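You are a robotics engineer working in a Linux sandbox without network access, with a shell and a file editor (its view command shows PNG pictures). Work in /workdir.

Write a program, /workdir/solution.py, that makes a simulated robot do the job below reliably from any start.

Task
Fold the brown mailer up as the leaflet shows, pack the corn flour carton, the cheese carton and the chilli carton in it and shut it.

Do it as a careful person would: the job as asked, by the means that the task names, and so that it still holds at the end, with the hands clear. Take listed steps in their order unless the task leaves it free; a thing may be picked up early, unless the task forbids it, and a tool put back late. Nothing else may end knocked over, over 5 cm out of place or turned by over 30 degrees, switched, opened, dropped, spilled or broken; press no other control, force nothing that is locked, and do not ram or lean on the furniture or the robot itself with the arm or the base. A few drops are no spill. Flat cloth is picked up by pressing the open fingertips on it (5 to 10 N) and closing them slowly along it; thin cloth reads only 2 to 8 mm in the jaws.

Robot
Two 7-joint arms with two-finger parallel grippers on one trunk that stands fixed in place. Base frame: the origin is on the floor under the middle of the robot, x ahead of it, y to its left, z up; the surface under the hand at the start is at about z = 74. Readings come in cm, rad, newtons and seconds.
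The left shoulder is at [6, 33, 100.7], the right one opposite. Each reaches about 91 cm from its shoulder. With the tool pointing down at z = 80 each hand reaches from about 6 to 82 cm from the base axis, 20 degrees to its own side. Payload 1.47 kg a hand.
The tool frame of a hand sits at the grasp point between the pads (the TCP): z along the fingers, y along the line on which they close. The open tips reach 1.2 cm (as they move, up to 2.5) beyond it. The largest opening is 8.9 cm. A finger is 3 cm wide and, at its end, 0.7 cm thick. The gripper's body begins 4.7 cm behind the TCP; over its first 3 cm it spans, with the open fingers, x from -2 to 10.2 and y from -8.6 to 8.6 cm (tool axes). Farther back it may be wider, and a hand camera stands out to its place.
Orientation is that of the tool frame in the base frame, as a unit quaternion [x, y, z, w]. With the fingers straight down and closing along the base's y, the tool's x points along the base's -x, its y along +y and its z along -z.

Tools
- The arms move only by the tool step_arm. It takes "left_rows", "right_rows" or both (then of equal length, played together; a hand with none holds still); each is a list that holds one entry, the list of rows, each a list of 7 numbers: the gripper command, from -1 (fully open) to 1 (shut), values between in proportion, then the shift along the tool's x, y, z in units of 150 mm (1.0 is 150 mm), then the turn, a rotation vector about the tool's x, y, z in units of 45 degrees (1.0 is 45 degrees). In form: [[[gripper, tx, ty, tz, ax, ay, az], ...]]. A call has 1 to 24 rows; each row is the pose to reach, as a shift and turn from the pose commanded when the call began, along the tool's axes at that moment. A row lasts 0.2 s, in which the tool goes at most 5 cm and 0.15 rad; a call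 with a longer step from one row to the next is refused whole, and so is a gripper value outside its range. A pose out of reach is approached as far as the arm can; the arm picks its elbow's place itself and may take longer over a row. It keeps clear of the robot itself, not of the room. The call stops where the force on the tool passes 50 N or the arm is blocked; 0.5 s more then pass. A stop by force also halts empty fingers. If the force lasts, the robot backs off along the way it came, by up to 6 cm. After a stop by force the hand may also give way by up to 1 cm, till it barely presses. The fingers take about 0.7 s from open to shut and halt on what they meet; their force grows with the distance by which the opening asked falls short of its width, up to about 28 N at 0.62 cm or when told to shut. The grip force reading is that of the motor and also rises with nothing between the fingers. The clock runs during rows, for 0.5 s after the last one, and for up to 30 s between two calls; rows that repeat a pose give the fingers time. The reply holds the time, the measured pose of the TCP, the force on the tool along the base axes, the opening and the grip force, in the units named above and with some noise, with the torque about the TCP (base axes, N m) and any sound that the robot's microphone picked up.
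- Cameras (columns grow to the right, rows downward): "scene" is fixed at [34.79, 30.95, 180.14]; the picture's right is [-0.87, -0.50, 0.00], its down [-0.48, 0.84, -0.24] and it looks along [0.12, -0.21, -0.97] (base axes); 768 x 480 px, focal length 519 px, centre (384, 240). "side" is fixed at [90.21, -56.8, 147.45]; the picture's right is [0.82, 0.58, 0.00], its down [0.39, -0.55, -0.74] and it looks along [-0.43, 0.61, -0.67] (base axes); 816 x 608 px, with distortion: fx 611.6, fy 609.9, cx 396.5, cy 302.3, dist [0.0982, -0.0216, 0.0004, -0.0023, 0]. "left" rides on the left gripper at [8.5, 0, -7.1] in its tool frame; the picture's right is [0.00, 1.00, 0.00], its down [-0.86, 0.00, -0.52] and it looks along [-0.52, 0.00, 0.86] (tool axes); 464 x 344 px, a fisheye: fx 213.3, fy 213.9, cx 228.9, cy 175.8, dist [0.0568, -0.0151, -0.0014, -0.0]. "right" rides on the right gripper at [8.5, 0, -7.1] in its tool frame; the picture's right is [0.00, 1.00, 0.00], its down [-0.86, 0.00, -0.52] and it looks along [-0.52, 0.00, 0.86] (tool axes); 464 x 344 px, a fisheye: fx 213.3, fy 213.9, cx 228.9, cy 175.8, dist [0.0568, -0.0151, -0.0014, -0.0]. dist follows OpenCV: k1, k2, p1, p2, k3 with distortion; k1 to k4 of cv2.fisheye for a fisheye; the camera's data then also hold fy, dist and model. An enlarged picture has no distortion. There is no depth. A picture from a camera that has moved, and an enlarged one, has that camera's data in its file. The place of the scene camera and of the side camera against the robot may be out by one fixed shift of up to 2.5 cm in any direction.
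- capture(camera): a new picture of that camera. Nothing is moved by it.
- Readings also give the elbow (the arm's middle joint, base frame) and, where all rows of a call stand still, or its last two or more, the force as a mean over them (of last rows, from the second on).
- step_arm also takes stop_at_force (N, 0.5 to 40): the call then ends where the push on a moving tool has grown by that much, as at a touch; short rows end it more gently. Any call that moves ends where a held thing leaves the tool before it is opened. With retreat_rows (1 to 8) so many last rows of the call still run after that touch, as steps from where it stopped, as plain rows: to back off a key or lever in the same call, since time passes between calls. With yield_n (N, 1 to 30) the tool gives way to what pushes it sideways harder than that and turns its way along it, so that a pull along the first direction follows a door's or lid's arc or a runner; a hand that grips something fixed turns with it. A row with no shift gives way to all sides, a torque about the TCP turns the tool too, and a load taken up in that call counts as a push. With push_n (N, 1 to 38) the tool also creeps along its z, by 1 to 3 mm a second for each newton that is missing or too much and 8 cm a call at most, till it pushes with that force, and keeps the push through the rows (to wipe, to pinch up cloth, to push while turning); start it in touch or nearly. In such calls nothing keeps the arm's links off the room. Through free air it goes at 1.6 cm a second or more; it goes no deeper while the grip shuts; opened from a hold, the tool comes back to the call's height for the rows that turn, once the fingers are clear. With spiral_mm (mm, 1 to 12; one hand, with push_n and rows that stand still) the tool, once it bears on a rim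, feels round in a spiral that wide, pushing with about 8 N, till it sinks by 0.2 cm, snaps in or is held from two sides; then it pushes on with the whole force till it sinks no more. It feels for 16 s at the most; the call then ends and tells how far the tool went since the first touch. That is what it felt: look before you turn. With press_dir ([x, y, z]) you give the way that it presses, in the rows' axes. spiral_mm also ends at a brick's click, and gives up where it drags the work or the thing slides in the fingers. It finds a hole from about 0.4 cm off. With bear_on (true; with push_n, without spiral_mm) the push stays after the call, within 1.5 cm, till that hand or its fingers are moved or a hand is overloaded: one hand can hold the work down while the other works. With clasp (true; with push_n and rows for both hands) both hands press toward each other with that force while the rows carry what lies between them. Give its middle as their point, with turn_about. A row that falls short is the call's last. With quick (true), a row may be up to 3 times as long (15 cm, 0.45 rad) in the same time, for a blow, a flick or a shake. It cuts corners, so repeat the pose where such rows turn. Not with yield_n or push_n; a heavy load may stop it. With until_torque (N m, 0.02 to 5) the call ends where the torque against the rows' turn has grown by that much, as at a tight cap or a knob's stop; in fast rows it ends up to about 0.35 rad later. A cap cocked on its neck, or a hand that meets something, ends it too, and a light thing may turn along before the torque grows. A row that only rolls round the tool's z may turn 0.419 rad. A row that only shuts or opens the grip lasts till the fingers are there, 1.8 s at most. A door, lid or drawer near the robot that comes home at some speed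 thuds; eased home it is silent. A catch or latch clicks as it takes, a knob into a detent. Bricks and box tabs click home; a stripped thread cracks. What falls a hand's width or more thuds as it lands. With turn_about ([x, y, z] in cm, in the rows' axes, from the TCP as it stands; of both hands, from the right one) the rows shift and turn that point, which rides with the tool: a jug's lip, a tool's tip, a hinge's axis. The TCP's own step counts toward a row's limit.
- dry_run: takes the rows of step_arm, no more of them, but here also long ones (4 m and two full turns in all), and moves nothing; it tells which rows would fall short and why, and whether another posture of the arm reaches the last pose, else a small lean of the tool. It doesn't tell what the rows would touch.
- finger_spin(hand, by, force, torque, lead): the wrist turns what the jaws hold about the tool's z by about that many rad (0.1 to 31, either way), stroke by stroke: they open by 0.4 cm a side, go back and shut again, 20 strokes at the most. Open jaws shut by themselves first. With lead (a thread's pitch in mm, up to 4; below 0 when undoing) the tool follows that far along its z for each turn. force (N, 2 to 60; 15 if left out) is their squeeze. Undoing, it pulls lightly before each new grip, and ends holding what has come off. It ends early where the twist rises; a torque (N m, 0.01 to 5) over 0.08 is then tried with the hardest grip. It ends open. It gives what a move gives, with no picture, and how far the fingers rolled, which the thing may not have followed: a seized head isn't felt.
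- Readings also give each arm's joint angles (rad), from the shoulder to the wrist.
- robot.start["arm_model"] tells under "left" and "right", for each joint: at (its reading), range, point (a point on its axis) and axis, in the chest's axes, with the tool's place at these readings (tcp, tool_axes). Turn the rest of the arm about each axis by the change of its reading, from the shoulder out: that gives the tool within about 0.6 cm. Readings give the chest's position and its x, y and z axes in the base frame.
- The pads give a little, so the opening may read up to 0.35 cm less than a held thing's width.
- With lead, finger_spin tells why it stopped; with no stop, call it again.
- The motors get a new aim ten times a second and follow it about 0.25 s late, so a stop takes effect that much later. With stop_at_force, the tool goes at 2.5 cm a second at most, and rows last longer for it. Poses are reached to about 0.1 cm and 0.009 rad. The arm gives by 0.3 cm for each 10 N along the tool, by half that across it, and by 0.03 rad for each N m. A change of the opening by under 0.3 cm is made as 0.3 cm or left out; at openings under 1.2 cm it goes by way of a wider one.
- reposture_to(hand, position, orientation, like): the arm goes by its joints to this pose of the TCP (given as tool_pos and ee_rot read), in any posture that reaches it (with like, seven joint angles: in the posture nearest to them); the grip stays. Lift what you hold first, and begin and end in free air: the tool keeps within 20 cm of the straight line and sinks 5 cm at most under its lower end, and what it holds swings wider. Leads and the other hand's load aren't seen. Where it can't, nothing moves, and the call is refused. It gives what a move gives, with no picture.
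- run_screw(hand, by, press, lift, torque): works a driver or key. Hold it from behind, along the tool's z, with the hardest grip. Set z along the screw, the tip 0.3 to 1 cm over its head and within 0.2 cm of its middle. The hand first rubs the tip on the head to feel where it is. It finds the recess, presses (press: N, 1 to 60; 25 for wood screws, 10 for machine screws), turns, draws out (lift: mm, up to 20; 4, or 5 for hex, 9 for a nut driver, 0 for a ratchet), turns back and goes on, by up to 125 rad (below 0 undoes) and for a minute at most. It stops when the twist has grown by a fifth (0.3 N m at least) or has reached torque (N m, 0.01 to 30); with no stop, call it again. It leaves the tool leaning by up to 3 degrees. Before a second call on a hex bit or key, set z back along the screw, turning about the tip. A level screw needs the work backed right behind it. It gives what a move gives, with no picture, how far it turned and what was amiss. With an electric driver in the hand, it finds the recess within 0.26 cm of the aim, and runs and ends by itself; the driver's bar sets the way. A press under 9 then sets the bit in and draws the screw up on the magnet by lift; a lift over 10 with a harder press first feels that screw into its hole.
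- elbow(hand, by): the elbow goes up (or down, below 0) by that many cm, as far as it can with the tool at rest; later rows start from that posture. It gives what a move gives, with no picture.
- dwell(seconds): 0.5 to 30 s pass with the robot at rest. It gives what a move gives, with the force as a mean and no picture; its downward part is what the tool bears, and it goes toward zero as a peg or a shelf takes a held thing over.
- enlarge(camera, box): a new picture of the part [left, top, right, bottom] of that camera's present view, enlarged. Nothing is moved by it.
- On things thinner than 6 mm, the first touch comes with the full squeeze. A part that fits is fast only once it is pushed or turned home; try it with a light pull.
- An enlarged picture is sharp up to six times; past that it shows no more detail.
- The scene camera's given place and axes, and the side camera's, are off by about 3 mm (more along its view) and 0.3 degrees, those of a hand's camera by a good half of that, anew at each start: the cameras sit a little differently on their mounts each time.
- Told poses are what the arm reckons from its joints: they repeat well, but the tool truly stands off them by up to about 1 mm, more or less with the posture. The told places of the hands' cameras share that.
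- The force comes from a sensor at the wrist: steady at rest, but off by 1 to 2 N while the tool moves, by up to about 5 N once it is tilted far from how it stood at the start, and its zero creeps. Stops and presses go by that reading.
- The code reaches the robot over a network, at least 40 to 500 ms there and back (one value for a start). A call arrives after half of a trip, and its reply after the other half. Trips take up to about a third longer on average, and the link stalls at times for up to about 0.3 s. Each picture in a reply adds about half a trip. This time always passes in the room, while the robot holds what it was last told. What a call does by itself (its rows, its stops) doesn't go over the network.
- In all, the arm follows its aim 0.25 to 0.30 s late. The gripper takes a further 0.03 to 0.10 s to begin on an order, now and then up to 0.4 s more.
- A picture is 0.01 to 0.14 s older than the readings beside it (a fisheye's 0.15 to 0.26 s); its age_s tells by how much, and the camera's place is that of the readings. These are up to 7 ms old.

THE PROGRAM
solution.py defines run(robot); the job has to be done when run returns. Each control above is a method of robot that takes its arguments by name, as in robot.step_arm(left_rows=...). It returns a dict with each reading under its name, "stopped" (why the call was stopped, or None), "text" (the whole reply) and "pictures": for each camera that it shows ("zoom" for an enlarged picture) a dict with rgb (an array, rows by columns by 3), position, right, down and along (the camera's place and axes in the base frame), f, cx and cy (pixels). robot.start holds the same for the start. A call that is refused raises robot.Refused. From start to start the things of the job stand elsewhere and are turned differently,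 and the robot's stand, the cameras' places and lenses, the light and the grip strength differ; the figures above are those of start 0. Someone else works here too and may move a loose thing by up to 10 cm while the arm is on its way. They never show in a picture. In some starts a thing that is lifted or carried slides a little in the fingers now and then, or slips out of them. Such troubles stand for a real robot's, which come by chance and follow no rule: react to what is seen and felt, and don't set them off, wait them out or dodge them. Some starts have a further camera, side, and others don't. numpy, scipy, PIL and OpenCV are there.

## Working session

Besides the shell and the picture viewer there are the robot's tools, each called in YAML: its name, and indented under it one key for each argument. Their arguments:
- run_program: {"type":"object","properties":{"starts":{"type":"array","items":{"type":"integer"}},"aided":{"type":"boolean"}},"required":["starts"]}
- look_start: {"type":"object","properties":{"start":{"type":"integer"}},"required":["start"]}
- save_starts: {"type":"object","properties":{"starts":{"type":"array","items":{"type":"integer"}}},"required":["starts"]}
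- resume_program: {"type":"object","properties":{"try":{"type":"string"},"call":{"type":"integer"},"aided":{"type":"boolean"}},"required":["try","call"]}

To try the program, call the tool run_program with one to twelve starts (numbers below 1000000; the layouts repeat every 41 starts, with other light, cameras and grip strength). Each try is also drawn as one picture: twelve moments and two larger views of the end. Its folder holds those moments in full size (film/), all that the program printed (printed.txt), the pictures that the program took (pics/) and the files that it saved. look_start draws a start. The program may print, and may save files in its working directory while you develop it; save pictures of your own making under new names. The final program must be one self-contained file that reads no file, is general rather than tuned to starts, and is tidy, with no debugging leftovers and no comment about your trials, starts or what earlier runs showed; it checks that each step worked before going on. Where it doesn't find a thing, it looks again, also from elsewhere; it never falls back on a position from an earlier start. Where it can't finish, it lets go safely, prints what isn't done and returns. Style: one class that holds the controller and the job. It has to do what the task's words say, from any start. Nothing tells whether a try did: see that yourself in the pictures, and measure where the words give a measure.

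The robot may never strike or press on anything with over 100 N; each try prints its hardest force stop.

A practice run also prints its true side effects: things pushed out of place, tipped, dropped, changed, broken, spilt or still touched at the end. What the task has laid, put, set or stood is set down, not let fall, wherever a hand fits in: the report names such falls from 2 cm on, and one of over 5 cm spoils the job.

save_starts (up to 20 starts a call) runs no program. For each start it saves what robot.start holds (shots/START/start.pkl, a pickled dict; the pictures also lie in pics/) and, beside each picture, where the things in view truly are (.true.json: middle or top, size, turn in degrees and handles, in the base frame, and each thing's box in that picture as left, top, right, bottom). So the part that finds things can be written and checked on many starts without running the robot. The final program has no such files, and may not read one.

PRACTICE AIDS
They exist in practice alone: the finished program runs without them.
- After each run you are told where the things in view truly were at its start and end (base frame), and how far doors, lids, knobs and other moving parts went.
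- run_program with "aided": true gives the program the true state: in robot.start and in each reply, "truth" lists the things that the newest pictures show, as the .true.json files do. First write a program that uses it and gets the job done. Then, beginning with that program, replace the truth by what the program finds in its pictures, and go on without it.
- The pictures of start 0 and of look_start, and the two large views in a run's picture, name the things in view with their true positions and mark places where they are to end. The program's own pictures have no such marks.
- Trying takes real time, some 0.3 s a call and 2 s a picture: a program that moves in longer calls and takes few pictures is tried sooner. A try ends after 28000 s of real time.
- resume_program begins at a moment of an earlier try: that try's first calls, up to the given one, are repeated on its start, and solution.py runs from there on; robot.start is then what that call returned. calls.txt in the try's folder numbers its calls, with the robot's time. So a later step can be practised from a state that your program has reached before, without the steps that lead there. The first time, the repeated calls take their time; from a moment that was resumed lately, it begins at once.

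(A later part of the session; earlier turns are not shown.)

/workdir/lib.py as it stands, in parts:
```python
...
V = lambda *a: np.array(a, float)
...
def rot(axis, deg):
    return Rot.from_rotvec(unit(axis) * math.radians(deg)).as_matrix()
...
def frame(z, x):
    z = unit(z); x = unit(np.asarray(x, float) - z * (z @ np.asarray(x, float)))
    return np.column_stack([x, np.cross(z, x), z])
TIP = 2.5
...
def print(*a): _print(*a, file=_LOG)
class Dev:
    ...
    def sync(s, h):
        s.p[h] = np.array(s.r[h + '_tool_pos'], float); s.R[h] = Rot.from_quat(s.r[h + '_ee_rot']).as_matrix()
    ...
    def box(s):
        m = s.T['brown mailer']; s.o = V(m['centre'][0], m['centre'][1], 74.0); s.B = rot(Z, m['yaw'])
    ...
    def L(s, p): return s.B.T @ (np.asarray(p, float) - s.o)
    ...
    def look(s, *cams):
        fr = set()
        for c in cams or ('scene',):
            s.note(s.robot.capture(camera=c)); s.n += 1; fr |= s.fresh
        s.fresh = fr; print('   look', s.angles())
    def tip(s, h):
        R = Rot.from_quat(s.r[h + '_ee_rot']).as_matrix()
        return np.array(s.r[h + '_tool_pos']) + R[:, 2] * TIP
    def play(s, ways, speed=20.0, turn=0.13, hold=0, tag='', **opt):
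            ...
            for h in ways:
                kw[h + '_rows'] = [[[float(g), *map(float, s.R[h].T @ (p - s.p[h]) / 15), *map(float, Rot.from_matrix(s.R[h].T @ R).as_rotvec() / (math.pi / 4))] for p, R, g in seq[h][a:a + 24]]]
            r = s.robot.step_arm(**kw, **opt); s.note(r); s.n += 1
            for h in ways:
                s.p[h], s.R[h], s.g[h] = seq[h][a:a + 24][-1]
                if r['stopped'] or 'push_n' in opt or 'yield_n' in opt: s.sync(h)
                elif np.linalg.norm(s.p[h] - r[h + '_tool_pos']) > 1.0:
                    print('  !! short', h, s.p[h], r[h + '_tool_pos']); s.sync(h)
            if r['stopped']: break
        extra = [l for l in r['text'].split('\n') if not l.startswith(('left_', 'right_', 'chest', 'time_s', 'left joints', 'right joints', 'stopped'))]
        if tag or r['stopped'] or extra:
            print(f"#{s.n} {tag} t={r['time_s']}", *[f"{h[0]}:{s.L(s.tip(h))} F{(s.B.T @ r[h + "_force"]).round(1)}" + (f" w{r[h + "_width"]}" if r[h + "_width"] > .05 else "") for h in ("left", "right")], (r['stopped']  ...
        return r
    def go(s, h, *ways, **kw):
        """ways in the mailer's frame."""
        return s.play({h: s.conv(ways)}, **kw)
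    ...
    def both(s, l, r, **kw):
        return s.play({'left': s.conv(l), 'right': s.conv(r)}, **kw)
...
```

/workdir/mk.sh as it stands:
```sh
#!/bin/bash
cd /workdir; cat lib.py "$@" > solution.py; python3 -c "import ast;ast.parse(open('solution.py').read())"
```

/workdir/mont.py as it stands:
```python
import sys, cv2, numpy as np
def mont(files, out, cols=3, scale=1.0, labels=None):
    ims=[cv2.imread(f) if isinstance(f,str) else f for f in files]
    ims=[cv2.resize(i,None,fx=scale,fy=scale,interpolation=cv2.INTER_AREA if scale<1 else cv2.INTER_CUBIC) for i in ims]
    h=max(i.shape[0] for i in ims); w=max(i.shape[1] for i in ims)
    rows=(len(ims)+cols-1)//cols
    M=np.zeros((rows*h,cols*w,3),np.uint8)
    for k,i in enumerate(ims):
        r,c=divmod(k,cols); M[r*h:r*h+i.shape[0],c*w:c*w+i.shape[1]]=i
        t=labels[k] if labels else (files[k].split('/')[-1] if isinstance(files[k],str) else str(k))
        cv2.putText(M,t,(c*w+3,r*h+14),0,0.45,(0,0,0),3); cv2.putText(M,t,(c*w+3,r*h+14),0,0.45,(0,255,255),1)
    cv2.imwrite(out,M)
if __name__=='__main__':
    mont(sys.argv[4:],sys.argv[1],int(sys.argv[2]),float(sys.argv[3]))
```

run_program:
  starts: [6]
  aided: true

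```text
start 6: the program ran to its end; ended at 104 s after 45 calls; force stops 0; side effects: tb box is still touched; picture: runs/006_start6/film.png
truly, at the start (base frame, cm): brown mailer middle [51.4, 10.6, 74.1], turned -93.0 degrees; corn flour carton middle [52.4, 47.3, 75.0], turned 92.0 degrees; brown mailer inside top [51.8, 10.6, 74.3], turned -93.0 degrees; cheese carton middle [47.2, -25.0, 74.9], turned 36.0 degrees; chilli carton middle [69.6, -19.0, 74.9], turned -163.0 degrees; brown mailer right inner wall middle [50.3, -10.6, 74.1], turned to 0.0 degrees (shut 90.0, open 0.0); brown mailer right wall top middle [50.5, -7.1, 74.1], turned to 0.0 degrees (shut 90.0, open 0.0); brown mailer left front ear middle [42.6, 24.4, 74.1], turned to -0.0 degrees (shut 90.0, open 0.0); brown mailer right outer wall middle [50.7, -3.5, 74.1], turned to 0.0 degrees (shut 90.0, open 0.0); brown mailer right back ear middle [60.2, -3.3, 74.1], turned to 0.0 degrees (shut 90.0, open 0.0); brown mailer left outer wall middle [52.2, 24.7, 74.1], turned to 0.0 degrees (shut 90.0, open 0.0); brown mailer left wall top middle [52.4, 28.2, 74.1], turned to 0.0 degrees (shut 90.0, open 0.0); brown mailer left inner wall middle [52.6, 31.8, 74.1], turned to 0.0 degrees (shut 90.0, open 0.0); brown mailer front wall middle [41.8, 11.1, 74.1], turned to 0.0 degrees (shut 90.0, open 0.0); brown mailer right front ear middle [41.2, -2.3, 74.1], turned to -0.0 degrees (shut 90.0, open 0.0); brown mailer right lid wing middle [70.0, -2.6, 74.1], turned to 0.0 degrees (shut 90.0, open 0.0)
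truly, at the end (base frame, cm): brown mailer middle [51.7, 10.5, 74.1], turned -93.0 degrees; corn flour carton middle [52.4, 47.3, 75.0], turned 92.0 degrees; brown mailer inside top [52.1, 10.4, 74.3], turned -93.0 degrees; cheese carton middle [47.2, -25.0, 74.9], turned 36.0 degrees; chilli carton middle [69.6, -19.0, 74.9], turned -163.0 degrees; brown mailer left outer wall middle [52.3, 24.5, 74.2], turned to 0.0 degrees (shut 90.0, open 0.0); brown mailer front wall middle [42.1, 10.9, 74.2], turned to 0.0 degrees (shut 90.0, open 0.0); brown mailer left wall top middle [52.5, 28.1, 74.2], turned to -0.0 degrees (shut 90.0, open 0.0); brown mailer left back ear middle [61.8, 23.4, 74.2], turned to 0.0 degrees (shut 90.0, open 0.0); brown mailer right front ear middle [41.5, -2.4, 74.2], turned to 0.0 degrees (shut 90.0, open 0.0); brown mailer left front ear middle [42.8, 24.3, 74.2], turned to 0.0 degrees (shut 90.0, open 0.0); brown mailer left inner wall middle [52.7, 31.7, 74.2], turned to -0.0 degrees (shut 90.0, open 0.0); brown mailer back wall middle [61.3, 10.0, 74.1], turned to 0.0 degrees (shut 90.0, open 0.0); brown mailer right outer wall middle [51.0, -3.6, 74.1], turned to -0.0 degrees (shut 90.0, open 0.0); brown mailer left lid wing middle [71.5, 21.7, 74.2], turned to 0.0 degrees (shut 90.0, open 0.0); brown mailer right wall top middle [50.8, -7.2, 74.1], turned to 0.0 degrees (shut 90.0, open 0.0)
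truly, parts that move: brown mailer right inner wall turns from 90 (shut) to 0 (open) degrees: 0 at the start, 0 to 0 on the way, -0 at the end; brown mailer right wall top turns from 90 (shut) to 0 (open) degrees: 0 at the start, 0 to 0 on the way, 0 at the end; brown mailer left front ear turns from 90 (shut) to 0 (open) degrees: -0 at the start, -0 to -0 on the way, 0 at the end; brown mailer right outer wall turns from 90 (shut) to 0 (open) degrees: 0 at the start, 0 to 0 on the way, -0 at the end; brown mailer right back ear turns from 90 (shut) to 0 (open) degrees: 0 at the start, 0 to 0 on the way, 0 at the end; brown mailer left outer wall turns from 90 (shut) to 0 (open) degrees: 0 at the start, 0 to 0 on the way, 0 at the end; brown mailer left wall top turns from 90 (shut) to 0 (open) degrees: 0 at the start, 0 to 0 on the way, -0 at the end; brown mailer left inner wall turns from 90 (shut) to 0 (open) degrees: 0 at the start, 0 to 0 on the way, -0 at the end
```

```bash
cd /workdir; d=$(ls -d runs/* | tail -1); cat $d/log.txt; python3 mont.py v/a.png 4 0.5 $d/pics/*side.png
```

```text
#1 a t=2.8 l:[-7.95  1.   11.95] F[-0.3  0.1 -0.2] r:[  5.05 -15.04   9.97] F[ 0.1  0.2 -0.2]   
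#3 touch t=5.3 l:[-7.94  1.03  0.38] F[-0.5  0.3  0.2] r:[  5.   -14.96   9.96] F[-0.2 -0.  -0.2] stopped in row 4 (left hand): the force on the tool changed by as much as w  
#4 press t=6.5 l:[-7.95  1.08  0.25] F[-2.8 -5.  14.1] r:[  5.   -14.99   9.98] F[-0.1  0.1 -0.3]   
#5 low t=8.1 l:[-7.95  1.09  0.25] F[-2.6 -4.8 13.9] r:[  5.02 -15.53   0.11] F[-0.7  0.3 -0.2]   
#6 in t=9.3 l:[-7.95  1.09  0.25] F[-2.7 -4.7 13.9] r:[  5.03 -14.61   0.09] F[-0.1  0.1 -0.9]   
#7 in t=10.5 l:[-7.95  1.09  0.25] F[-2.7 -4.7 14. ] r:[  4.96 -14.56   0.1 ] F[-0.3  0.4 -0.5]   
#8 in t=11.7 l:[-7.94  1.09  0.25] F[-2.7 -4.7 13.9] r:[  4.99 -14.44   0.12] F[-0.4  0.3 -0.6]   
#9 in t=12.9 l:[-7.94  1.1   0.25] F[-2.7 -4.6 13.9] r:[  4.99 -14.44   0.12] F[-0.4  0.2 -0.5]   
#10 in t=14.1 l:[-7.94  1.1   0.25] F[-2.6 -4.5 13.9] r:[  4.98 -14.34   0.08] F[-0.2  0.4 -0.3]   
#11 in t=15.3 l:[-7.94  1.1   0.25] F[-2.6 -4.5 13.8] r:[  4.98 -14.34   0.09] F[-0.2  0.3 -0.3]   
#12 in t=16.5 l:[-7.94  1.1   0.26] F[-2.3 -2.6 12.8] r:[  4.99 -14.25   0.06] F[-0.  -1.1 -0.3]   
#13 in t=17.6 l:[-7.94  1.12  0.26] F[-2.2 -2.7 12.7] r:[  5.   -14.25   0.06] F[-0.  -1.3 -0.4]   
#14 in t=18.9 l:[-7.93  1.14  0.26] F[-1.9 -2.2 12.5] r:[  5.01 -14.19   0.06] F[-0.  -1.9 -0.2]   
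#15 in t=20.0 l:[-7.92  1.18  0.28] F[-1.6 -1.6 12.1] r:[  5.05 -14.12   0.11] F[-0.3 -2.  -0.2]   
#16 1 t=21.2 l:[-7.92  1.18  0.28] F[-1.5 -1.4 12. ] r:[  4.96 -14.09   0.21] F[-0.6 -2.  -0.4]   
#17 2 t=22.4 l:[-7.92  1.19  0.28] F[-1.6 -1.6 12.1] r:[  4.96 -14.06   0.35] F[-0.2 -0.1 -0.5]   
#18 4 t=23.6 l:[-7.92  1.19  0.28] F[-1.5 -1.5 12.1] r:[  5.06 -14.06   0.54] F[ 0.1  0.4 -0.1]   
#19 7 t=24.8 l:[-7.92  1.19  0.28] F[-1.5 -1.4 12.2] r:[  5.02 -14.03   0.87] F[ 0.   0.  -0.7]   
#20 10 t=26.0 l:[-7.92  1.19  0.28] F[-1.5 -1.4 12.1] r:[  4.94 -13.96   1.19] F[-0.1  0.2 -0.7]   
   look M[51.7, 10.5, 74.1] y-93.0 t0 
#22 30 t=27.9 l:[-7.91  1.19  0.28] F[-1.4 -1.3 12. ] r:[  5.   -13.18   3.28] F[ 0.1  0.2 -0.5]   
   look M[51.7, 10.5, 74.1] y-93.0 t0 
#24 b t=29.4 l:[-7.91  1.19  0.28] F[-1.5 -1.4 12.1] r:[  5.02 -11.52   2.9 ] F[-0.2  0.3 -0.7]   
   look M[51.7, 10.5, 74.1] y-93.0 t0 
#26 90 t=31.3 l:[-7.91  1.19  0.28] F[-1.5 -1.4 12.1] r:[ 5.03 -8.19  3.88] F[-0.2  0.2 -0.6]   
   look M[51.7, 10.5, 74.1] y-93.0 t0 
#28 rel t=33.6 l:[-7.91  1.19  0.28] F[-1.4 -1.3 12.1] r:[  5.02 -13.99   3.91] F[-0.3 -0.1 -0.2]   
   look M[51.7, 10.5, 74.1] y-93.0 t0 
   look M[51.7, 10.5, 74.1] y-93.0 t0 
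#31 120 t=57.2 l:[-7.9   1.21  0.28] F[-1.4 -1.3 12.1] r:[ 5.02 -5.51  4.44] F[ 0.1 -0.7 -0.5]   
   look M[51.7, 10.5, 74.1] y-93.0 t0 
#33 rel t=59.7 l:[-7.9   1.21  0.28] F[-1.3 -1.1 12. ] r:[  5.05 -12.     3.91] F[-0.   0.2 -0.3]   
   look M[51.7, 10.5, 74.1] y-93.0 t0 
#35 150 t=62.8 l:[-7.9   1.21  0.28] F[-1.4 -1.2 12. ] r:[ 4.98 -3.52  2.87] F[-0.1  0.2 -0.4]   
   look M[51.7, 10.5, 74.1] y-93.0 t0 
#37 rel t=65.9 l:[-7.9   1.21  0.28] F[-1.3 -1.2 12. ] r:[  5.04 -11.94   4.95] F[ 0.2  0.5 -0.3]   
   look M[51.7, 10.5, 74.1] y-93.0 t0 
#39 170 t=69.4 l:[-7.9   1.21  0.28] F[-1.3 -1.1 12.1] r:[ 5.02 -2.99  1.19] F[-0.2  0.4 -0.6]   
   look M[51.7, 10.5, 74.1] y-93.0 t0 
#41 rel t=72.9 l:[-7.9   1.21  0.28] F[-1.2 -1.1 12. ] r:[  5.06 -11.99   4.93] F[ 0.1  0.1 -0.3]   
   look M[51.7, 10.5, 74.1] y-93.0 t0 
   look M[51.7, 10.5, 74.1] y-93.0 t0 
```

```bash
cd /workdir; cat > e2.py <<'E'
def run(robot):
    s = Dev(robot); s.box()
    D = frame(-Z, -Y)
    DL = rot(Y, -25) @ D
    F = frame(-Z, -X)
    s.both([((-9, 3, 12), DL, 1)], [((5, -16, 10), D, 1)], tag='a')
    s.go('left', ((-9, 3, 1),))
    s.go('left', ((-9, 3, -1),), speed=1.5, stop_at_force=3, tag='touch')
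    p = s.L(s.tip('left')); s.go('left', (p + V(0, -.15, -.9),), hold=2, tag='press')
    Lr = 6.45
    for name, R, lead in (('narrow', D, V(0, 1.6, 0)), ('flat', F, V(0, .65, 0)), ('flat-8', rot(X, 8) @ F, V(0, .65, 0.09)), ('flat+15', rot(X, -15) @ F, V(0, .63, -.17))):
        z0 = .06 + abs(lead[2])
        s.go('right', ((7, -15.5, 3), R), ((7, -13.2 - lead[1], z0 + .3),), ((7, -13.2 - lead[1], z0),), hold=2, tag=name)
        f0 = s.B.T @ s.r['right_force']
        y = -12.7 - lead[1]
        while y < -11.5 - lead[1]:
            s.go('right', ((7, y, z0),), hold=2, tag='in'); y += .15
            if (s.B.T @ s.r['right_force'] - f0)[1] < -6: break
        p = V(7, y - .15, z0)
        def arc(a): return p + V(0, Lr * (1 - math.cos(math.radians(a))), Lr * math.sin(math.radians(a)))
        for a in (1, 2, 4, 10): s.go('right', (arc(a),), hold=2, tag=str(a))
        s.look('side')
        s.go('right', ((7, -15.5, 1.5),))
E
./mk.sh e2.py
```

```text
(no output)
```

run_program:
  starts: [6]
  aided: true

```text
start 6: the program ran to its end; ended at 80 s after 64 calls; force stops 0; side effects: tb box is still touched; picture: runs/007_start6/film.png
truly, at the start (base frame, cm): brown mailer middle [51.4, 10.6, 74.1], turned -93.0 degrees; corn flour carton middle [52.4, 47.3, 75.0], turned 92.0 degrees; brown mailer inside top [51.8, 10.6, 74.3], turned -93.0 degrees; cheese carton middle [47.2, -25.0, 74.9], turned 36.0 degrees; chilli carton middle [69.6, -19.0, 74.9], turned -163.0 degrees; brown mailer right inner wall middle [50.3, -10.6, 74.1], turned to 0.0 degrees (shut 90.0, open 0.0); brown mailer right wall top middle [50.5, -7.1, 74.1], turned to 0.0 degrees (shut 90.0, open 0.0); brown mailer left front ear middle [42.6, 24.4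, 74.1], turned to -0.0 degrees (shut 90.0, open 0.0); brown mailer right outer wall middle [50.7, -3.5, 74.1], turned to 0.0 degrees (shut 90.0, open 0.0); brown mailer right back ear middle [60.2, -3.3, 74.1], turned to 0.0 degrees (shut 90.0, open 0.0); brown mailer left outer wall middle [52.2, 24.7, 74.1], turned to 0.0 degrees (shut 90.0, open 0.0); brown mailer left wall top middle [52.4, 28.2, 74.1], turned to 0.0 degrees (shut 90.0, open 0.0); brown mailer left inner wall middle [52.6, 31.8, 74.1], turned to 0.0 degrees (shut 90.0, open 0.0); brown mailer front wall middle [41.8, 11.1, 74.1], turned to 0.0 degrees (shut 90.0, open 0.0); brown mailer right front ear middle [41.2, -2.3, 74.1], turned to -0.0 degrees (shut 90.0, open 0.0); brown mailer right lid wing middle [70.0, -2.6, 74.1], turned to 0.0 degrees (shut 90.0, open 0.0)
truly, at the end (base frame, cm): brown mailer middle [52.2, 10.4, 74.1], turned -90.0 degrees; corn flour carton middle [52.4, 47.3, 75.0], turned 92.0 degrees; brown mailer inside top [52.6, 10.4, 74.3], turned -90.0 degrees; cheese carton middle [47.2, -25.0, 74.9], turned 36.0 degrees; chilli carton middle [69.6, -19.0, 74.9], turned -163.0 degrees; brown mailer left outer wall middle [52.2, 24.5, 74.2], turned to 0.0 degrees (shut 90.0, open 0.0); brown mailer left back ear middle [61.7, 23.8, 74.2], turned to 0.0 degrees (shut 90.0, open 0.0); brown mailer left wall top middle [52.2, 28.1, 74.2], turned to -0.0 degrees (shut 90.0, open 0.0); brown mailer front wall middle [42.6, 10.4, 74.2], turned to -0.0 degrees (shut 90.0, open 0.0); brown mailer right front ear middle [42.7, -3.0, 74.2], turned to 0.0 degrees (shut 90.0, open 0.0); brown mailer left inner wall middle [52.2, 31.6, 74.2], turned to -0.0 degrees (shut 90.0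, open 0.0); brown mailer back wall middle [61.9, 10.4, 74.1], turned to 0.0 degrees (shut 90.0, open 0.0); brown mailer left front ear middle [42.7, 23.8, 74.2], turned to 0.0 degrees (shut 90.0, open 0.0); brown mailer left lid wing middle [71.5, 22.6, 74.2], turned to 0.0 degrees (shut 90.0, open 0.0); brown mailer right outer wall middle [52.3, -3.7, 74.2], turned to -0.0 degrees (shut 90.0, open 0.0); brown mailer lid middle [71.4, 10.4, 74.1], turned to -0.0 degrees (shut 90.0, open 0.0)
truly, parts that move: brown mailer right inner wall turns from 90 (shut) to 0 (open) degrees: 0 at the start, 0 to 0 on the way, 0 at the end; brown mailer right wall top turns from 90 (shut) to 0 (open) degrees: 0 at the start, 0 to 0 on the way, 0 at the end; brown mailer left front ear turns from 90 (shut) to 0 (open) degrees: -0 at the start, -0 to -0 on the way, 0 at the end; brown mailer right outer wall turns from 90 (shut) to 0 (open) degrees: 0 at the start, 0 to 0 on the way, -0 at the end; brown mailer right back ear turns from 90 (shut) to 0 (open) degrees: 0 at the start, 0 to 0 on the way, 0 at the end; brown mailer left outer wall turns from 90 (shut) to 0 (open) degrees: 0 at the start, 0 to 0 on the way, 0 at the end; brown mailer left wall top turns from 90 (shut) to 0 (open) degrees: 0 at the start, 0 to 0 on the way, -0 at the end; brown mailer left inner wall turns from 90 (shut) to 0 (open) degrees: 0 at the start, 0 to 0 on the way, -0 at the end
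```

```bash
cd /workdir; d=$(ls -d runs/* | tail -1); cat $d/log.txt; python3 mont.py v/a.png 3 0.6 $d/pics/*side.png
```

```text
#1 a t=3.4 l:[-8.9   2.92 12.  ] F[-0.4  0.3 -0.4] r:[  5.13 -15.89   9.98] F[ 0.1  0.4 -0.2]   
#3 touch t=6.8 l:[-9.    3.01  0.43] F[-0.5  0.3  0.4] r:[  5.12 -15.9    9.98] F[-0.1  0.6 -0.4] stopped in row 4 (left hand): the force on the tool changed by as much as w  
#4 press t=8.0 l:[-9.    3.    0.29] F[-2.6 -3.4 15.3] r:[  5.14 -15.92   9.99] F[-0.   0.5 -0.4]   
#5 narrow t=10.5 l:[-9.    3.01  0.29] F[-2.5 -3.3 15.3] r:[  7.01 -14.68   0.07] F[ 0.1  0.4 -0.2]   
#6 in t=11.7 l:[-8.99  3.03  0.29] F[-2.5 -3.  15.1] r:[  7.06 -14.31   0.05] F[-1.  -0.8 -0.5]   
#7 in t=12.9 l:[-8.98  3.04  0.29] F[-2.2 -2.6 14.8] r:[  7.1  -14.25   0.04] F[ 0.9 -3.   0.2]   
#8 in t=14.1 l:[-8.96  3.08  0.29] F[-2.  -1.8 14.5] r:[  7.15 -14.1    0.01] F[ 1.5 -3.6  0.6]   
#9 in t=15.3 l:[-8.96  3.09  0.29] F[-1.8 -1.4 14.2] r:[  7.14 -14.05  -0.01] F[ 1.9 -4.2  0.9]   
#10 in t=16.5 l:[-9.01  3.14  0.29] F[-1.8 -0.3 14.5] r:[  7.15 -13.86  -0.05] F[ 1.8 -4.   0.4]   
#11 in t=17.7 l:[-9.01  3.17  0.29] F[-1.6  0.3 14.1] r:[  7.24 -13.68  -0.03] F[ 2.3 -4.3 -0.1]   
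#12 in t=18.9 l:[-9.02  3.19  0.29] F[-1.6  0.7 14.1] r:[  7.23 -13.57  -0.02] F[ 2.4 -3.9  0. ]   
#13 in t=20.1 l:[-9.02  3.21  0.3 ] F[-1.6  0.9 13.9] r:[  7.18 -13.48  -0.03] F[ 3.  -5.1  1.6]   
#14 1 t=21.3 l:[-9.01  3.22  0.3 ] F[-1.5  1.  13.9] r:[  7.23 -13.41   0.05] F[ 2.4 -3.8 -0.9]   
#15 2 t=22.5 l:[-9.01  3.23  0.3 ] F[-1.6  1.1 13.9] r:[  7.23 -13.42   0.12] F[ 2.2 -3.6 -1.3]   
#16 4 t=23.7 l:[-9.01  3.23  0.3 ] F[-1.4  1.2 13.9] r:[  7.19 -13.37   0.31] F[ 2.  -3.1 -1. ]   
#17 10 t=24.9 l:[-9.    3.24  0.3 ] F[-1.3  1.2 13.8] r:[  7.08 -13.05   1.08] F[-0.4  0.2 -0.7]   
   look M[52.2, 10.4, 74.1] y-90.0 t0 FW=1
#20 flat t=29.9 l:[-9.    3.24  0.3 ] F[-1.4  1.2 13.9] r:[  7.05 -13.76  -0.02] F[-0.1  0.5 -0.5]   
#21 in t=31.1 l:[-9.    3.23  0.3 ] F[-1.4  1.3 13.7] r:[  7.05 -13.25   0.03] F[ 0.   0.  -0.4]   
#22 in t=32.3 l:[-9.    3.23  0.3 ] F[-1.4  1.3 13.9] r:[  7.1  -13.12   0.02] F[ 0.2  0.5 -0.2]   
#23 in t=33.5 l:[-9.    3.23  0.3 ] F[-1.4  1.2 13.9] r:[  7.1  -13.02   0.03] F[ 0.1  0.3 -0.6]   
#24 in t=34.7 l:[-9.    3.23  0.3 ] F[-1.4  1.2 13.9] r:[  7.08 -12.82   0.03] F[-0.1  0.2 -0.7]   
#25 in t=35.9 l:[-9.    3.23  0.3 ] F[-1.4  1.1 13.9] r:[  7.09 -12.69   0.07] F[-0.4  0.1 -0.3]   
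#26 in t=37.1 l:[-9.    3.23  0.3 ] F[-1.4  1.2 13.9] r:[  7.01 -12.51   0.05] F[-0.4 -0.2 -0.4]   
#27 in t=38.3 l:[-8.99  3.23  0.3 ] F[-1.3  1.2 14. ] r:[  7.08 -12.45   0.  ] F[ 0.5 -1.5 -1. ]   
#28 in t=39.5 l:[-8.99  3.24  0.3 ] F[-1.2  1.4 13.7] r:[  7.1  -12.39  -0.01] F[ 1.9 -3.4 -0.3]   
#29 1 t=40.7 l:[-8.99  3.25  0.3 ] F[-1.1  1.4 13.8] r:[  7.14 -12.35   0.05] F[ 1.  -2.5 -1. ]   
#30 2 t=41.9 l:[-8.99  3.25  0.3 ] F[-1.1  1.4 13.7] r:[  7.13 -12.34   0.16] F[ 0.9 -2.5 -1.4]   
#31 4 t=43.1 l:[-8.99  3.25  0.3 ] F[-1.2  1.3 13.8] r:[  7.   -12.15   0.48] F[-0.2  0.3 -0.5]   
#32 10 t=44.2 l:[-8.99  3.25  0.3 ] F[-1.1  1.4 13.8] r:[  7.12 -12.16   1.11] F[ 0.1  0.4 -0.6]   
   look M[52.2, 10.4, 74.1] y-90.0 t0 FW=1
#35 flat-8 t=47.1 l:[-8.99  3.25  0.3 ] F[-1.2  1.6 13.9] r:[  7.07 -13.79   0.1 ] F[ 0.1  0.  -0.2]   
#36 in t=48.3 l:[-8.99  3.25  0.3 ] F[-1.   1.5 13.8] r:[  7.04 -13.29   0.12] F[ 0.   0.  -0.7]   
#37 in t=49.5 l:[-8.98  3.24  0.3 ] F[-1.3  1.4 13.9] r:[  7.06 -13.18   0.1 ] F[ 0.4  0.2 -0.3]   
#38 in t=50.7 l:[-8.98  3.24  0.3 ] F[-1.2  1.4 13.9] r:[  7.01 -12.97   0.12] F[ 0.1  0.3 -0.3]   
#39 in t=51.9 l:[-8.98  3.24  0.3 ] F[-1.2  1.4 13.9] r:[  7.03 -12.87   0.12] F[-0.1  0.1 -0.7]   
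#40 in t=53.1 l:[-8.98  3.24  0.3 ] F[-1.1  1.4 14. ] r:[  7.05 -12.71   0.15] F[-0.1 -0.1 -0.5]   
#41 in t=54.3 l:[-8.98  3.24  0.3 ] F[-1.2  1.3 13.9] r:[  7.   -12.54   0.16] F[ 0.1 -0.1 -1. ]   
#42 in t=55.5 l:[-8.98  3.24  0.3 ] F[-1.1  1.3 14. ] r:[  7.04 -12.4    0.17] F[ 0.2  0.1 -0.7]   
#43 in t=56.6 l:[-8.98  3.24  0.3 ] F[-1.1  1.5 13.9] r:[  7.03 -12.27   0.12] F[-0.5 -0.8  0.9]   
#44 1 t=57.9 l:[-8.98  3.24  0.3 ] F[-1.1  1.4 14. ] r:[  7.12 -12.23   0.22] F[ 0.  -0.1  0. ]   
#45 2 t=59.0 l:[-8.98  3.24  0.3 ] F[-1.1  1.4 14. ] r:[  7.04 -12.19   0.33] F[ 0.  -0.1 -0.4]   
#46 4 t=60.2 l:[-8.98  3.24  0.3 ] F[-1.1  1.6 13.9] r:[  7.06 -12.2    0.54] F[-0.   0.6 -0.5]   
#47 10 t=61.4 l:[-8.98  3.24  0.3 ] F[-1.2  1.3 13.9] r:[  7.04 -12.15   1.21] F[-0.1  0.3 -0.2]   
   look M[52.2, 10.4, 74.1] y-90.0 t0 
#50 flat+15 t=64.5 l:[-8.98  3.23  0.3 ] F[-1.1  1.3 14.1] r:[  7.02 -13.69   0.17] F[-0.   0.3 -0.6]   
#51 in t=65.7 l:[-8.98  3.23  0.3 ] F[-1.2  1.4 14. ] r:[  7.09 -13.29   0.19] F[-0.3  0.1 -0.4]   
#52 in t=66.9 l:[-8.98  3.23  0.3 ] F[-1.2  1.3 14. ] r:[  7.09 -13.12   0.22] F[ 0.   0.  -0.5]   
#53 in t=68.1 l:[-8.98  3.23  0.3 ] F[-1.1  1.2 14.1] r:[  7.07 -12.96   0.23] F[-0.3  0.3 -0.4]   
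#54 in t=69.3 l:[-8.98  3.23  0.3 ] F[-1.1  1.2 14.1] r:[  7.09 -12.83   0.15] F[ 0.2  0.  -0.4]   
#55 in t=70.5 l:[-8.98  3.23  0.3 ] F[-1.2  1.3 13.9] r:[  7.09 -12.67   0.18] F[-0.2  0.3 -0.3]   
#56 in t=71.7 l:[-8.98  3.23  0.3 ] F[-1.2  1.4 14. ] r:[  7.1  -12.52   0.18] F[-0.2  0.4 -0.8]   
#57 in t=72.9 l:[-8.98  3.23  0.3 ] F[-1.1  1.3 13.9] r:[  7.06 -12.41   0.28] F[-0.1 -0.8  1.7]   
#58 in t=74.1 l:[-8.98  3.23  0.3 ] F[-1.2  1.4 13.8] r:[  7.06 -12.29   0.29] F[ 0.3 -1.9  2.7]   
#59 1 t=75.3 l:[-8.98  3.23  0.3 ] F[-1.1  1.2 14. ] r:[  7.02 -12.22   0.35] F[-0.3 -0.   0.1]   
#60 2 t=76.5 l:[-8.98  3.23  0.3 ] F[-1.2  1.2 14. ] r:[  7.06 -12.24   0.46] F[-0.   0.2 -0.4]   
#61 4 t=77.7 l:[-8.98  3.23  0.3 ] F[-1.3  1.1 14. ] r:[  7.06 -12.26   0.67] F[-0.3 -0.3 -0.6]   
#62 10 t=78.8 l:[-8.98  3.23  0.3 ] F[-1.1  1.3 14.1] r:[  7.09 -12.15   1.31] F[-0.   0.2 -0.7]   
   look M[52.2, 10.4, 74.1] y-90.0 t0 
```

```bash
cd /workdir; cat >> lib.py <<'E'
    def F(s, h): return s.B.T @ s.r[h + '_force']
    def at(s, h): return s.L(s.p[h] + s.R[h][:, 2] * TIP)
    def tooldir(s, h, d): return [float(v) for v in s.R[h].T @ s.B @ np.asarray(d, float)]
E
cat > e2.py <<'E'
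def run(robot):
    s = Dev(robot); s.box()
    D = frame(-Z, -Y)
    F = frame(-Z, -X)
    DL = rot(X, -25) @ D
    s.both([((0, 9, 12), DL, -1)], [((4, -17, 10), F, 1)], tag='a')
    s.go('left', ((0, 9, 1),))
    s.go('left', ((0, 9, -2),), speed=1.5, stop_at_force=3, tag='touch')
    p = s.at('left'); s.go('left', (p + V(0, 0, -.9),), hold=2, tag='press')
    Lr = 6.45
    for name, R, lead, g, N in (('flat', F, V(0, .65, 0), 1, 7), ('narrow', D, V(0, 1.6, 0), 1, 7), ('pad', rot(X, 6) @ F, V(0, -4.45*.995 -.13 , -.47 + 1.25 - .07), -1, 5)):
        z0 = .06 - lead[2] if name == 'pad' else .06
        s.go('right', ((4, -13.5 - lead[1], 3), R, g), hold=3)
        s.go('right', ((4, -13.5 - lead[1], z0 + .5),), hold=1)
        s.go('right', ((4, -13.5 - lead[1], z0 - .5),), speed=1, stop_at_force=2, tag='table')
        z0 = s.L(s.tip('right'))[2] + .04
        s.go('left', (p + V(0, 0, -.9),), hold=2, tag='press')
        s.go('right', ((4, -13.0 - lead[1], z0),), hold=2, tag=name)
        s.go('right', (None,), hold=8, push_n=N, press_dir=s.tooldir('right', Y), tag='push')
        for dz in (.15, .3, .5, .8):
            s.go('right', (s.at('right') + Z * dz,), speed=.5, hold=2, push_n=N, press_dir=s.tooldir('right', Y), tag='up')
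            if s.L(s.tip('right'))[1] > -11.5 - lead[1]: break
        s.look('side')
        s.go('right', ((4, -15 - lead[1], 1.5),))
        s.look('side')
E
./mk.sh e2.py
```

```text
(no output)
```

run_program:
  starts: [6]
  aided: true

```text
start 6: the program ran to its end; ended at 48 s after 34 calls; force stops 0; side effects: tb box back is still touched; picture: runs/008_start6/film.png
truly, at the start (base frame, cm): brown mailer middle [51.4, 10.6, 74.1], turned -93.0 degrees; corn flour carton middle [52.4, 47.3, 75.0], turned 92.0 degrees; brown mailer inside top [51.8, 10.6, 74.3], turned -93.0 degrees; cheese carton middle [47.2, -25.0, 74.9], turned 36.0 degrees; chilli carton middle [69.6, -19.0, 74.9], turned -163.0 degrees; brown mailer right inner wall middle [50.3, -10.6, 74.1], turned to 0.0 degrees (shut 90.0, open 0.0); brown mailer right wall top middle [50.5, -7.1, 74.1], turned to 0.0 degrees (shut 90.0, open 0.0); brown mailer left front ear middle [42.6, 24.4, 74.1], turned to -0.0 degrees (shut 90.0, open 0.0); brown mailer right outer wall middle [50.7, -3.5, 74.1], turned to 0.0 degrees (shut 90.0, open 0.0); brown mailer right back ear middle [60.2, -3.3, 74.1], turned to 0.0 degrees (shut 90.0, open 0.0); brown mailer left outer wall middle [52.2, 24.7, 74.1], turned to 0.0 degrees (shut 90.0, open 0.0); brown mailer left wall top middle [52.4, 28.2, 74.1], turned to 0.0 degrees (shut 90.0, open 0.0); brown mailer left inner wall middle [52.6, 31.8, 74.1], turned to 0.0 degrees (shut 90.0, open 0.0); brown mailer front wall middle [41.8, 11.1, 74.1], turned to 0.0 degrees (shut 90.0, open 0.0); brown mailer right front ear middle [41.2, -2.3, 74.1], turned to -0.0 degrees (shut 90.0, open 0.0); brown mailer right lid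 wing middle [70.0, -2.6, 74.1], turned to 0.0 degrees (shut 90.0, open 0.0)
truly, at the end (base frame, cm): brown mailer middle [55.1, 10.6, 74.2], turned -91.0 degrees; corn flour carton middle [52.4, 47.3, 75.0], turned 92.0 degrees; brown mailer inside top [55.5, 10.6, 74.3], turned -91.0 degrees; cheese carton middle [47.2, -25.0, 74.9], turned 36.0 degrees; chilli carton middle [69.6, -19.0, 74.9], turned -163.0 degrees; brown mailer back wall middle [64.8, 10.4, 74.1], turned to 0.0 degrees (shut 90.0, open 0.0); brown mailer front wall middle [45.5, 10.8, 74.2], turned to -0.0 degrees (shut 90.0, open 0.0); brown mailer right front ear middle [45.3, -2.6, 74.2], turned to 0.0 degrees (shut 90.0, open 0.0); brown mailer lid middle [74.3, 10.2, 74.2], turned to 0.0 degrees (shut 90.0, open 0.0); brown mailer right back ear middle [64.4, -3.0, 74.2], turned to 0.0 degrees (shut 90.0, open 0.0); brown mailer left back ear middle [64.9, 23.7, 74.2], turned to 0.0 degrees (shut 90.0, open 0.0); brown mailer right outer wall middle [54.8, -3.5, 74.2], turned to 0.0 degrees (shut 90.0, open 0.0); brown mailer left outer wall middle [55.4, 24.7, 74.2], turned to 0.0 degrees (shut 90.0, open 0.0); brown mailer right lid wing middle [74.1, -2.0, 74.2], turned to 0.0 degrees (shut 90.0, open 0.0); brown mailer left lid wing middle [74.6, 22.3, 74.2], turned to 0.0 degrees (shut 90.0, open 0.0); brown mailer left front ear middle [45.9, 24.1, 74.2], turned to 0.0 degrees (shut 90.0, open 0.0)
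truly, parts that move: brown mailer right inner wall turns from 90 (shut) to 0 (open) degrees: 0 at the start, 0 to 0 on the way, 0 at the end; brown mailer right wall top turns from 90 (shut) to 0 (open) degrees: 0 at the start, 0 to 0 on the way, 0 at the end; brown mailer left front ear turns from 90 (shut) to 0 (open) degrees: -0 at the start, -0 to -0 on the way, 0 at the end; brown mailer right outer wall turns from 90 (shut) to 0 (open) degrees: 0 at the start, 0 to 0 on the way, 0 at the end; brown mailer right back ear turns from 90 (shut) to 0 (open) degrees: 0 at the start, 0 to 0 on the way, 0 at the end; brown mailer left outer wall turns from 90 (shut) to 0 (open) degrees: 0 at the start, 0 to 0 on the way, 0 at the end; brown mailer left wall top turns from 90 (shut) to 0 (open) degrees: 0 at the start, 0 to 0 on the way, 0 at the end; brown mailer left inner wall turns from 90 (shut) to 0 (open) degrees: 0 at the start, 0 to 0 on the way, 0 at the end
```

```bash
cd /workdir; d=$(ls -d runs/* | tail -1); cat $d/log.txt; python3 mont.py v/a.png 3 0.6 $d/pics/*side.png
```

```text
#1 a t=4.0 l:[ 0.03  8.99 11.95] F[0.1 0.7 0.4] w8.89 r:[  4.03 -16.98  10.11] F[-0.1 -0.  -0.3]   
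#3 touch t=7.1 l:[ 0.06  9.02 -0.24] F[-0.   0.9  1. ] w8.89 r:[  4.03 -16.97  10.11] F[-0.   0.4 -0.3] stopped in row 6 (left hand): the force on the tool changed by as much as w  
#4 press t=8.3 l:[ 0.1   9.13 -0.33] F[-1.2 -4.6 14.9] w8.91 r:[  4.04 -17.    10.13] F[-0.   0.5 -0.3]   
#7 table t=13.3 l:[ 0.1   9.15 -0.28] F[-0.7  0.3  1.7] w8.89 r:[  4.02 -14.11  -0.05] F[ 0.1  0.3 -0.2] stopped in row 5 (right hand): the force on the tool changed by as much as   
#8 press t=14.5 l:[ 0.1   9.15 -0.28] F[-0.9  0.5  1.9] w8.89 r:[  4.01 -14.11  -0.05] F[-0.2  0.3 -0.4]   
#9 flat t=15.7 l:[ 0.1   9.15 -0.28] F[-0.8  0.6  2. ] w8.89 r:[  3.97 -13.57  -0.05] F[ 0.1 -0.1 -0.8]   
#10 push t=18.1 l:[ 0.11  9.15 -0.28] F[-0.   0.9  1.7] w8.89 r:[  3.86 -12.17   0.21] F[ 0.7 -3.1  5.3]   
#11 up t=19.5 l:[ 0.1   9.15 -0.28] F[-0.2  1.   1.8] w8.89 r:[  3.93 -11.6    0.25] F[ 0.2 -1.4  2.6]   
   look M[52.2, 10.5, 74.2] y-93.0 t0 
   look M[52.2, 10.5, 74.2] y-93.0 t0 
#17 table t=26.9 l:[ 0.11  9.14 -0.28] F[-0.   0.5  1. ] w8.89 r:[  4.   -15.05  -0.05] F[-0.4  0.2 -0.3] stopped in row 4 (right hand): the force on the tool changed by as much as   
#18 press t=28.1 l:[ 0.11  9.16 -0.28] F[-0.1  0.3  0.8] w8.89 r:[  3.99 -15.05  -0.04] F[-0.4  0.1 -0.5]   
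#19 narrow t=29.2 l:[ 0.11  9.16 -0.28] F[-0.1  0.4  0.7] w8.89 r:[  4.03 -14.61  -0.05] F[-0.2  0.1 -0.3]   
#20 push t=31.6 l:[ 0.11  9.16 -0.28] F[-0.   0.5  0.7] w8.89 r:[  3.99 -11.76  -0.01] F[0. 0. 0.]   
#21 up t=33.0 l:[ 0.11  9.16 -0.28] F[-0.   0.7  0.7] w8.89 r:[  4.03 -10.57   0.12] F[-0.1 -0.  -0.7]   
   look M[55.1, 10.6, 74.2] y-91.0 t0 
   look M[55.1, 10.6, 74.2] y-91.0 t0 
#27 table t=40.5 l:[ 0.11  9.16 -0.28] F[-0.1  0.3  0.8] w8.89 r:[ 4.03 -8.94 -0.74] F[ 0.3  0.3 -0.1] w8.84 stopped in row 5 (right hand): the force on the tool changed by as much as   
#28 press t=41.8 l:[ 0.11  9.16 -0.28] F[-0.   0.4  0.8] w8.89 r:[ 4.03 -8.94 -0.73] F[ 0.2  0.3 -0.4] w8.84   
#29 pad t=42.9 l:[ 0.11  9.16 -0.28] F[-0.1  0.4  0.8] w8.89 r:[ 4.03 -8.46 -0.76] F[-0.2  0.1 -0.3] w8.84   
#30 push t=45.3 l:[ 0.11  9.16 -0.28] F[-0.   0.3  0.8] w8.89 r:[ 4.02 -6.35 -0.74] F[ 0.  -0.2 -0.7] w8.84   
#31 up t=46.7 l:[ 0.11  9.16 -0.28] F[-0.   0.3  0.9] w8.89 r:[ 4.03 -5.4  -0.55] F[-0.1  0.2 -0.5] w8.84   
   look M[55.1, 10.6, 74.2] y-91.0 t0 
   look M[55.1, 10.6, 74.2] y-91.0 t0 
```

```bash
cd /workdir
python3 - <<'E'
s=open('/workdir/lib.py').read()
s=s.replace("            if r['stopped']: break\n","            if r['stopped']:\n                s.sync('left'); s.sync('right'); break\n")
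open('/workdir/lib.py','w').write(s)
E
cat > e2.py <<'E'
def run(robot):
    s = Dev(robot); s.box()
    D = frame(-Z, -Y)
    F = frame(-Z, -X)
    DL = rot(X, -15) @ D
    s.both([((0, 14, 12), DL, -1)], [((4, -9, 10), F, -1)], tag='a')
    s.go('left', ((0, 14, .5),))
    s.go('left', (None,), hold=10, push_n=18, bear_on=True, tag='bear')
    R = rot(X, 6) @ F
    lead = rot(X, 6) @ V(0, -4.45, 1.25)     # pad's lower edge from the nominal tip
    s.go('right', (V(4, -13.5, 2) - lead, R), hold=1)
    s.go('right', (V(4, -13.5, .5) - lead,), hold=1)
    s.go('right', (V(4, -13.5, -.5) - lead,), speed=1, stop_at_force=2, tag='table')
    z0 = s.at('right')[2] + .03
    print('pad', s.at('right') + lead)
    s.go('right', (V(4, -13.0 - lead[1], z0),), hold=3, tag='near')
    s.go('right', (None,), hold=6, push_n=5, press_dir=s.tooldir('right', Y), tag='push')
    print('pad', s.at('right') + lead)
    for dz in (.15, .3, .5, .8):
        s.go('right', (s.at('right') + Z * dz,), speed=.5, hold=2, push_n=5, press_dir=s.tooldir('right', Y), tag='up')
        print('pad', s.at('right') + lead)
        if (s.at('right') + lead)[1] > -12: break
    s.look('side')
    for name, ways in (('50', [(-10.7, 3.5)]), ('90', [(-6.55, 4.5)]), ('rel', [(-9.5, 4.5)]), ('120', [(-4, 4.2)]), ('rel', [(-9, 4.5)]), ('150', [(-4, 4.2), (-2, 2.7)]), ('rel', [(-4, 4.5), (-8, 4.5)]),
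         ('170', [(-4, 4.2), (-2, 2.7), (-1.7, 1.2)]), ('rel', [(-2, 3), (-4, 4.5), (-8, 4.5)])):
        s.go('right', *[(V(4, y, z) - lead,) for y, z in ways], speed=5, hold=2, tag=name); s.look('side')
    robot.dwell(seconds=30); s.look('side')
E
./mk.sh e2.py
```

```text
(no output)
```

run_program:
  starts: [6]
  aided: true

```text
start 6: the program ran to its end; ended at 69 s after 30 calls; force stops 0; side effects: tb box lid is still touched; picture: runs/009_start6/film.png
truly, at the start (base frame, cm): brown mailer middle [51.4, 10.6, 74.1], turned -93.0 degrees; corn flour carton middle [52.4, 47.3, 75.0], turned 92.0 degrees; brown mailer inside top [51.8, 10.6, 74.3], turned -93.0 degrees; cheese carton middle [47.2, -25.0, 74.9], turned 36.0 degrees; chilli carton middle [69.6, -19.0, 74.9], turned -163.0 degrees; brown mailer right inner wall middle [50.3, -10.6, 74.1], turned to 0.0 degrees (shut 90.0, open 0.0); brown mailer right wall top middle [50.5, -7.1, 74.1], turned to 0.0 degrees (shut 90.0, open 0.0); brown mailer left front ear middle [42.6, 24.4, 74.1], turned to -0.0 degrees (shut 90.0, open 0.0); brown mailer right outer wall middle [50.7, -3.5, 74.1], turned to 0.0 degrees (shut 90.0, open 0.0); brown mailer right back ear middle [60.2, -3.3, 74.1], turned to 0.0 degrees (shut 90.0, open 0.0); brown mailer left outer wall middle [52.2, 24.7, 74.1], turned to 0.0 degrees (shut 90.0, open 0.0); brown mailer left wall top middle [52.4, 28.2, 74.1], turned to 0.0 degrees (shut 90.0, open 0.0); brown mailer left inner wall middle [52.6, 31.8, 74.1], turned to 0.0 degrees (shut 90.0, open 0.0); brown mailer front wall middle [41.8, 11.1, 74.1], turned to 0.0 degrees (shut 90.0, open 0.0); brown mailer right front ear middle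 [41.2, -2.3, 74.1], turned to -0.0 degrees (shut 90.0, open 0.0); brown mailer right lid wing middle [70.0, -2.6, 74.1], turned to 0.0 degrees (shut 90.0, open 0.0)
truly, at the end (base frame, cm): brown mailer middle [51.4, 10.6, 74.2], turned -93.0 degrees; corn flour carton middle [52.4, 47.3, 75.0], turned 92.0 degrees; brown mailer inside top [51.8, 10.5, 74.3], turned -93.0 degrees; cheese carton middle [47.2, -25.0, 74.9], turned 36.0 degrees; chilli carton middle [69.6, -19.0, 74.9], turned -163.0 degrees; brown mailer back wall middle [61.1, 10.0, 74.1], turned to -0.0 degrees (shut 90.0, open 0.0); brown mailer lid middle [70.5, 9.5, 74.1], turned to 0.0 degrees (shut 90.0, open 0.0); brown mailer front wall middle [41.8, 11.1, 74.2], turned to -0.0 degrees (shut 90.0, open 0.0); brown mailer right outer wall middle [50.7, -3.5, 74.2], turned to -0.0 degrees (shut 90.0, open 0.0); brown mailer right front ear middle [41.2, -2.3, 74.2], turned to -0.0 degrees (shut 90.0, open 0.0); brown mailer right lid wing middle [70.0, -2.6, 74.2], turned to 0.0 degrees (shut 90.0, open 0.0); brown mailer left lid wing middle [71.3, 21.6, 74.2], turned to 0.1 degrees (shut 90.0, open 0.0); brown mailer tuck flap middle [79.7, 9.0, 74.1], turned to 0.0 degrees (shut 90.0, open 0.0); brown mailer right back ear middle [60.2, -3.3, 74.2], turned to 0.0 degrees (shut 90.0, open 0.0); brown mailer left back ear middle [61.6, 23.4, 74.2], turned to 0.0 degrees (shut 90.0, open 0.0); brown mailer right wall top middle [50.5, -7.1, 74.1], turned to 0.0 degrees (shut 90.0, open 0.0)
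truly, parts that move: brown mailer right inner wall turns from 90 (shut) to 0 (open) degrees: 0 at the start, 0 to 0 on the way, 0 at the end; brown mailer right wall top turns from 90 (shut) to 0 (open) degrees: 0 at the start, 0 to 0 on the way, 0 at the end; brown mailer left front ear turns from 90 (shut) to 0 (open) degrees: -0 at the start, -0 to -0 on the way, -0 at the end; brown mailer right outer wall turns from 90 (shut) to 0 (open) degrees: 0 at the start, 0 to 0 on the way, -0 at the end; brown mailer right back ear turns from 90 (shut) to 0 (open) degrees: 0 at the start, 0 to 0 on the way, 0 at the end; brown mailer left outer wall turns from 90 (shut) to 0 (open) degrees: 0 at the start, 0 to 0 on the way, 0 at the end; brown mailer left wall top turns from 90 (shut) to 0 (open) degrees: 0 at the start, 0 to 0 on the way, 0 at the end; brown mailer left inner wall turns from 90 (shut) to 0 (open) degrees: 0 at the start, 0 to 0 on the way, 0 at the end
```

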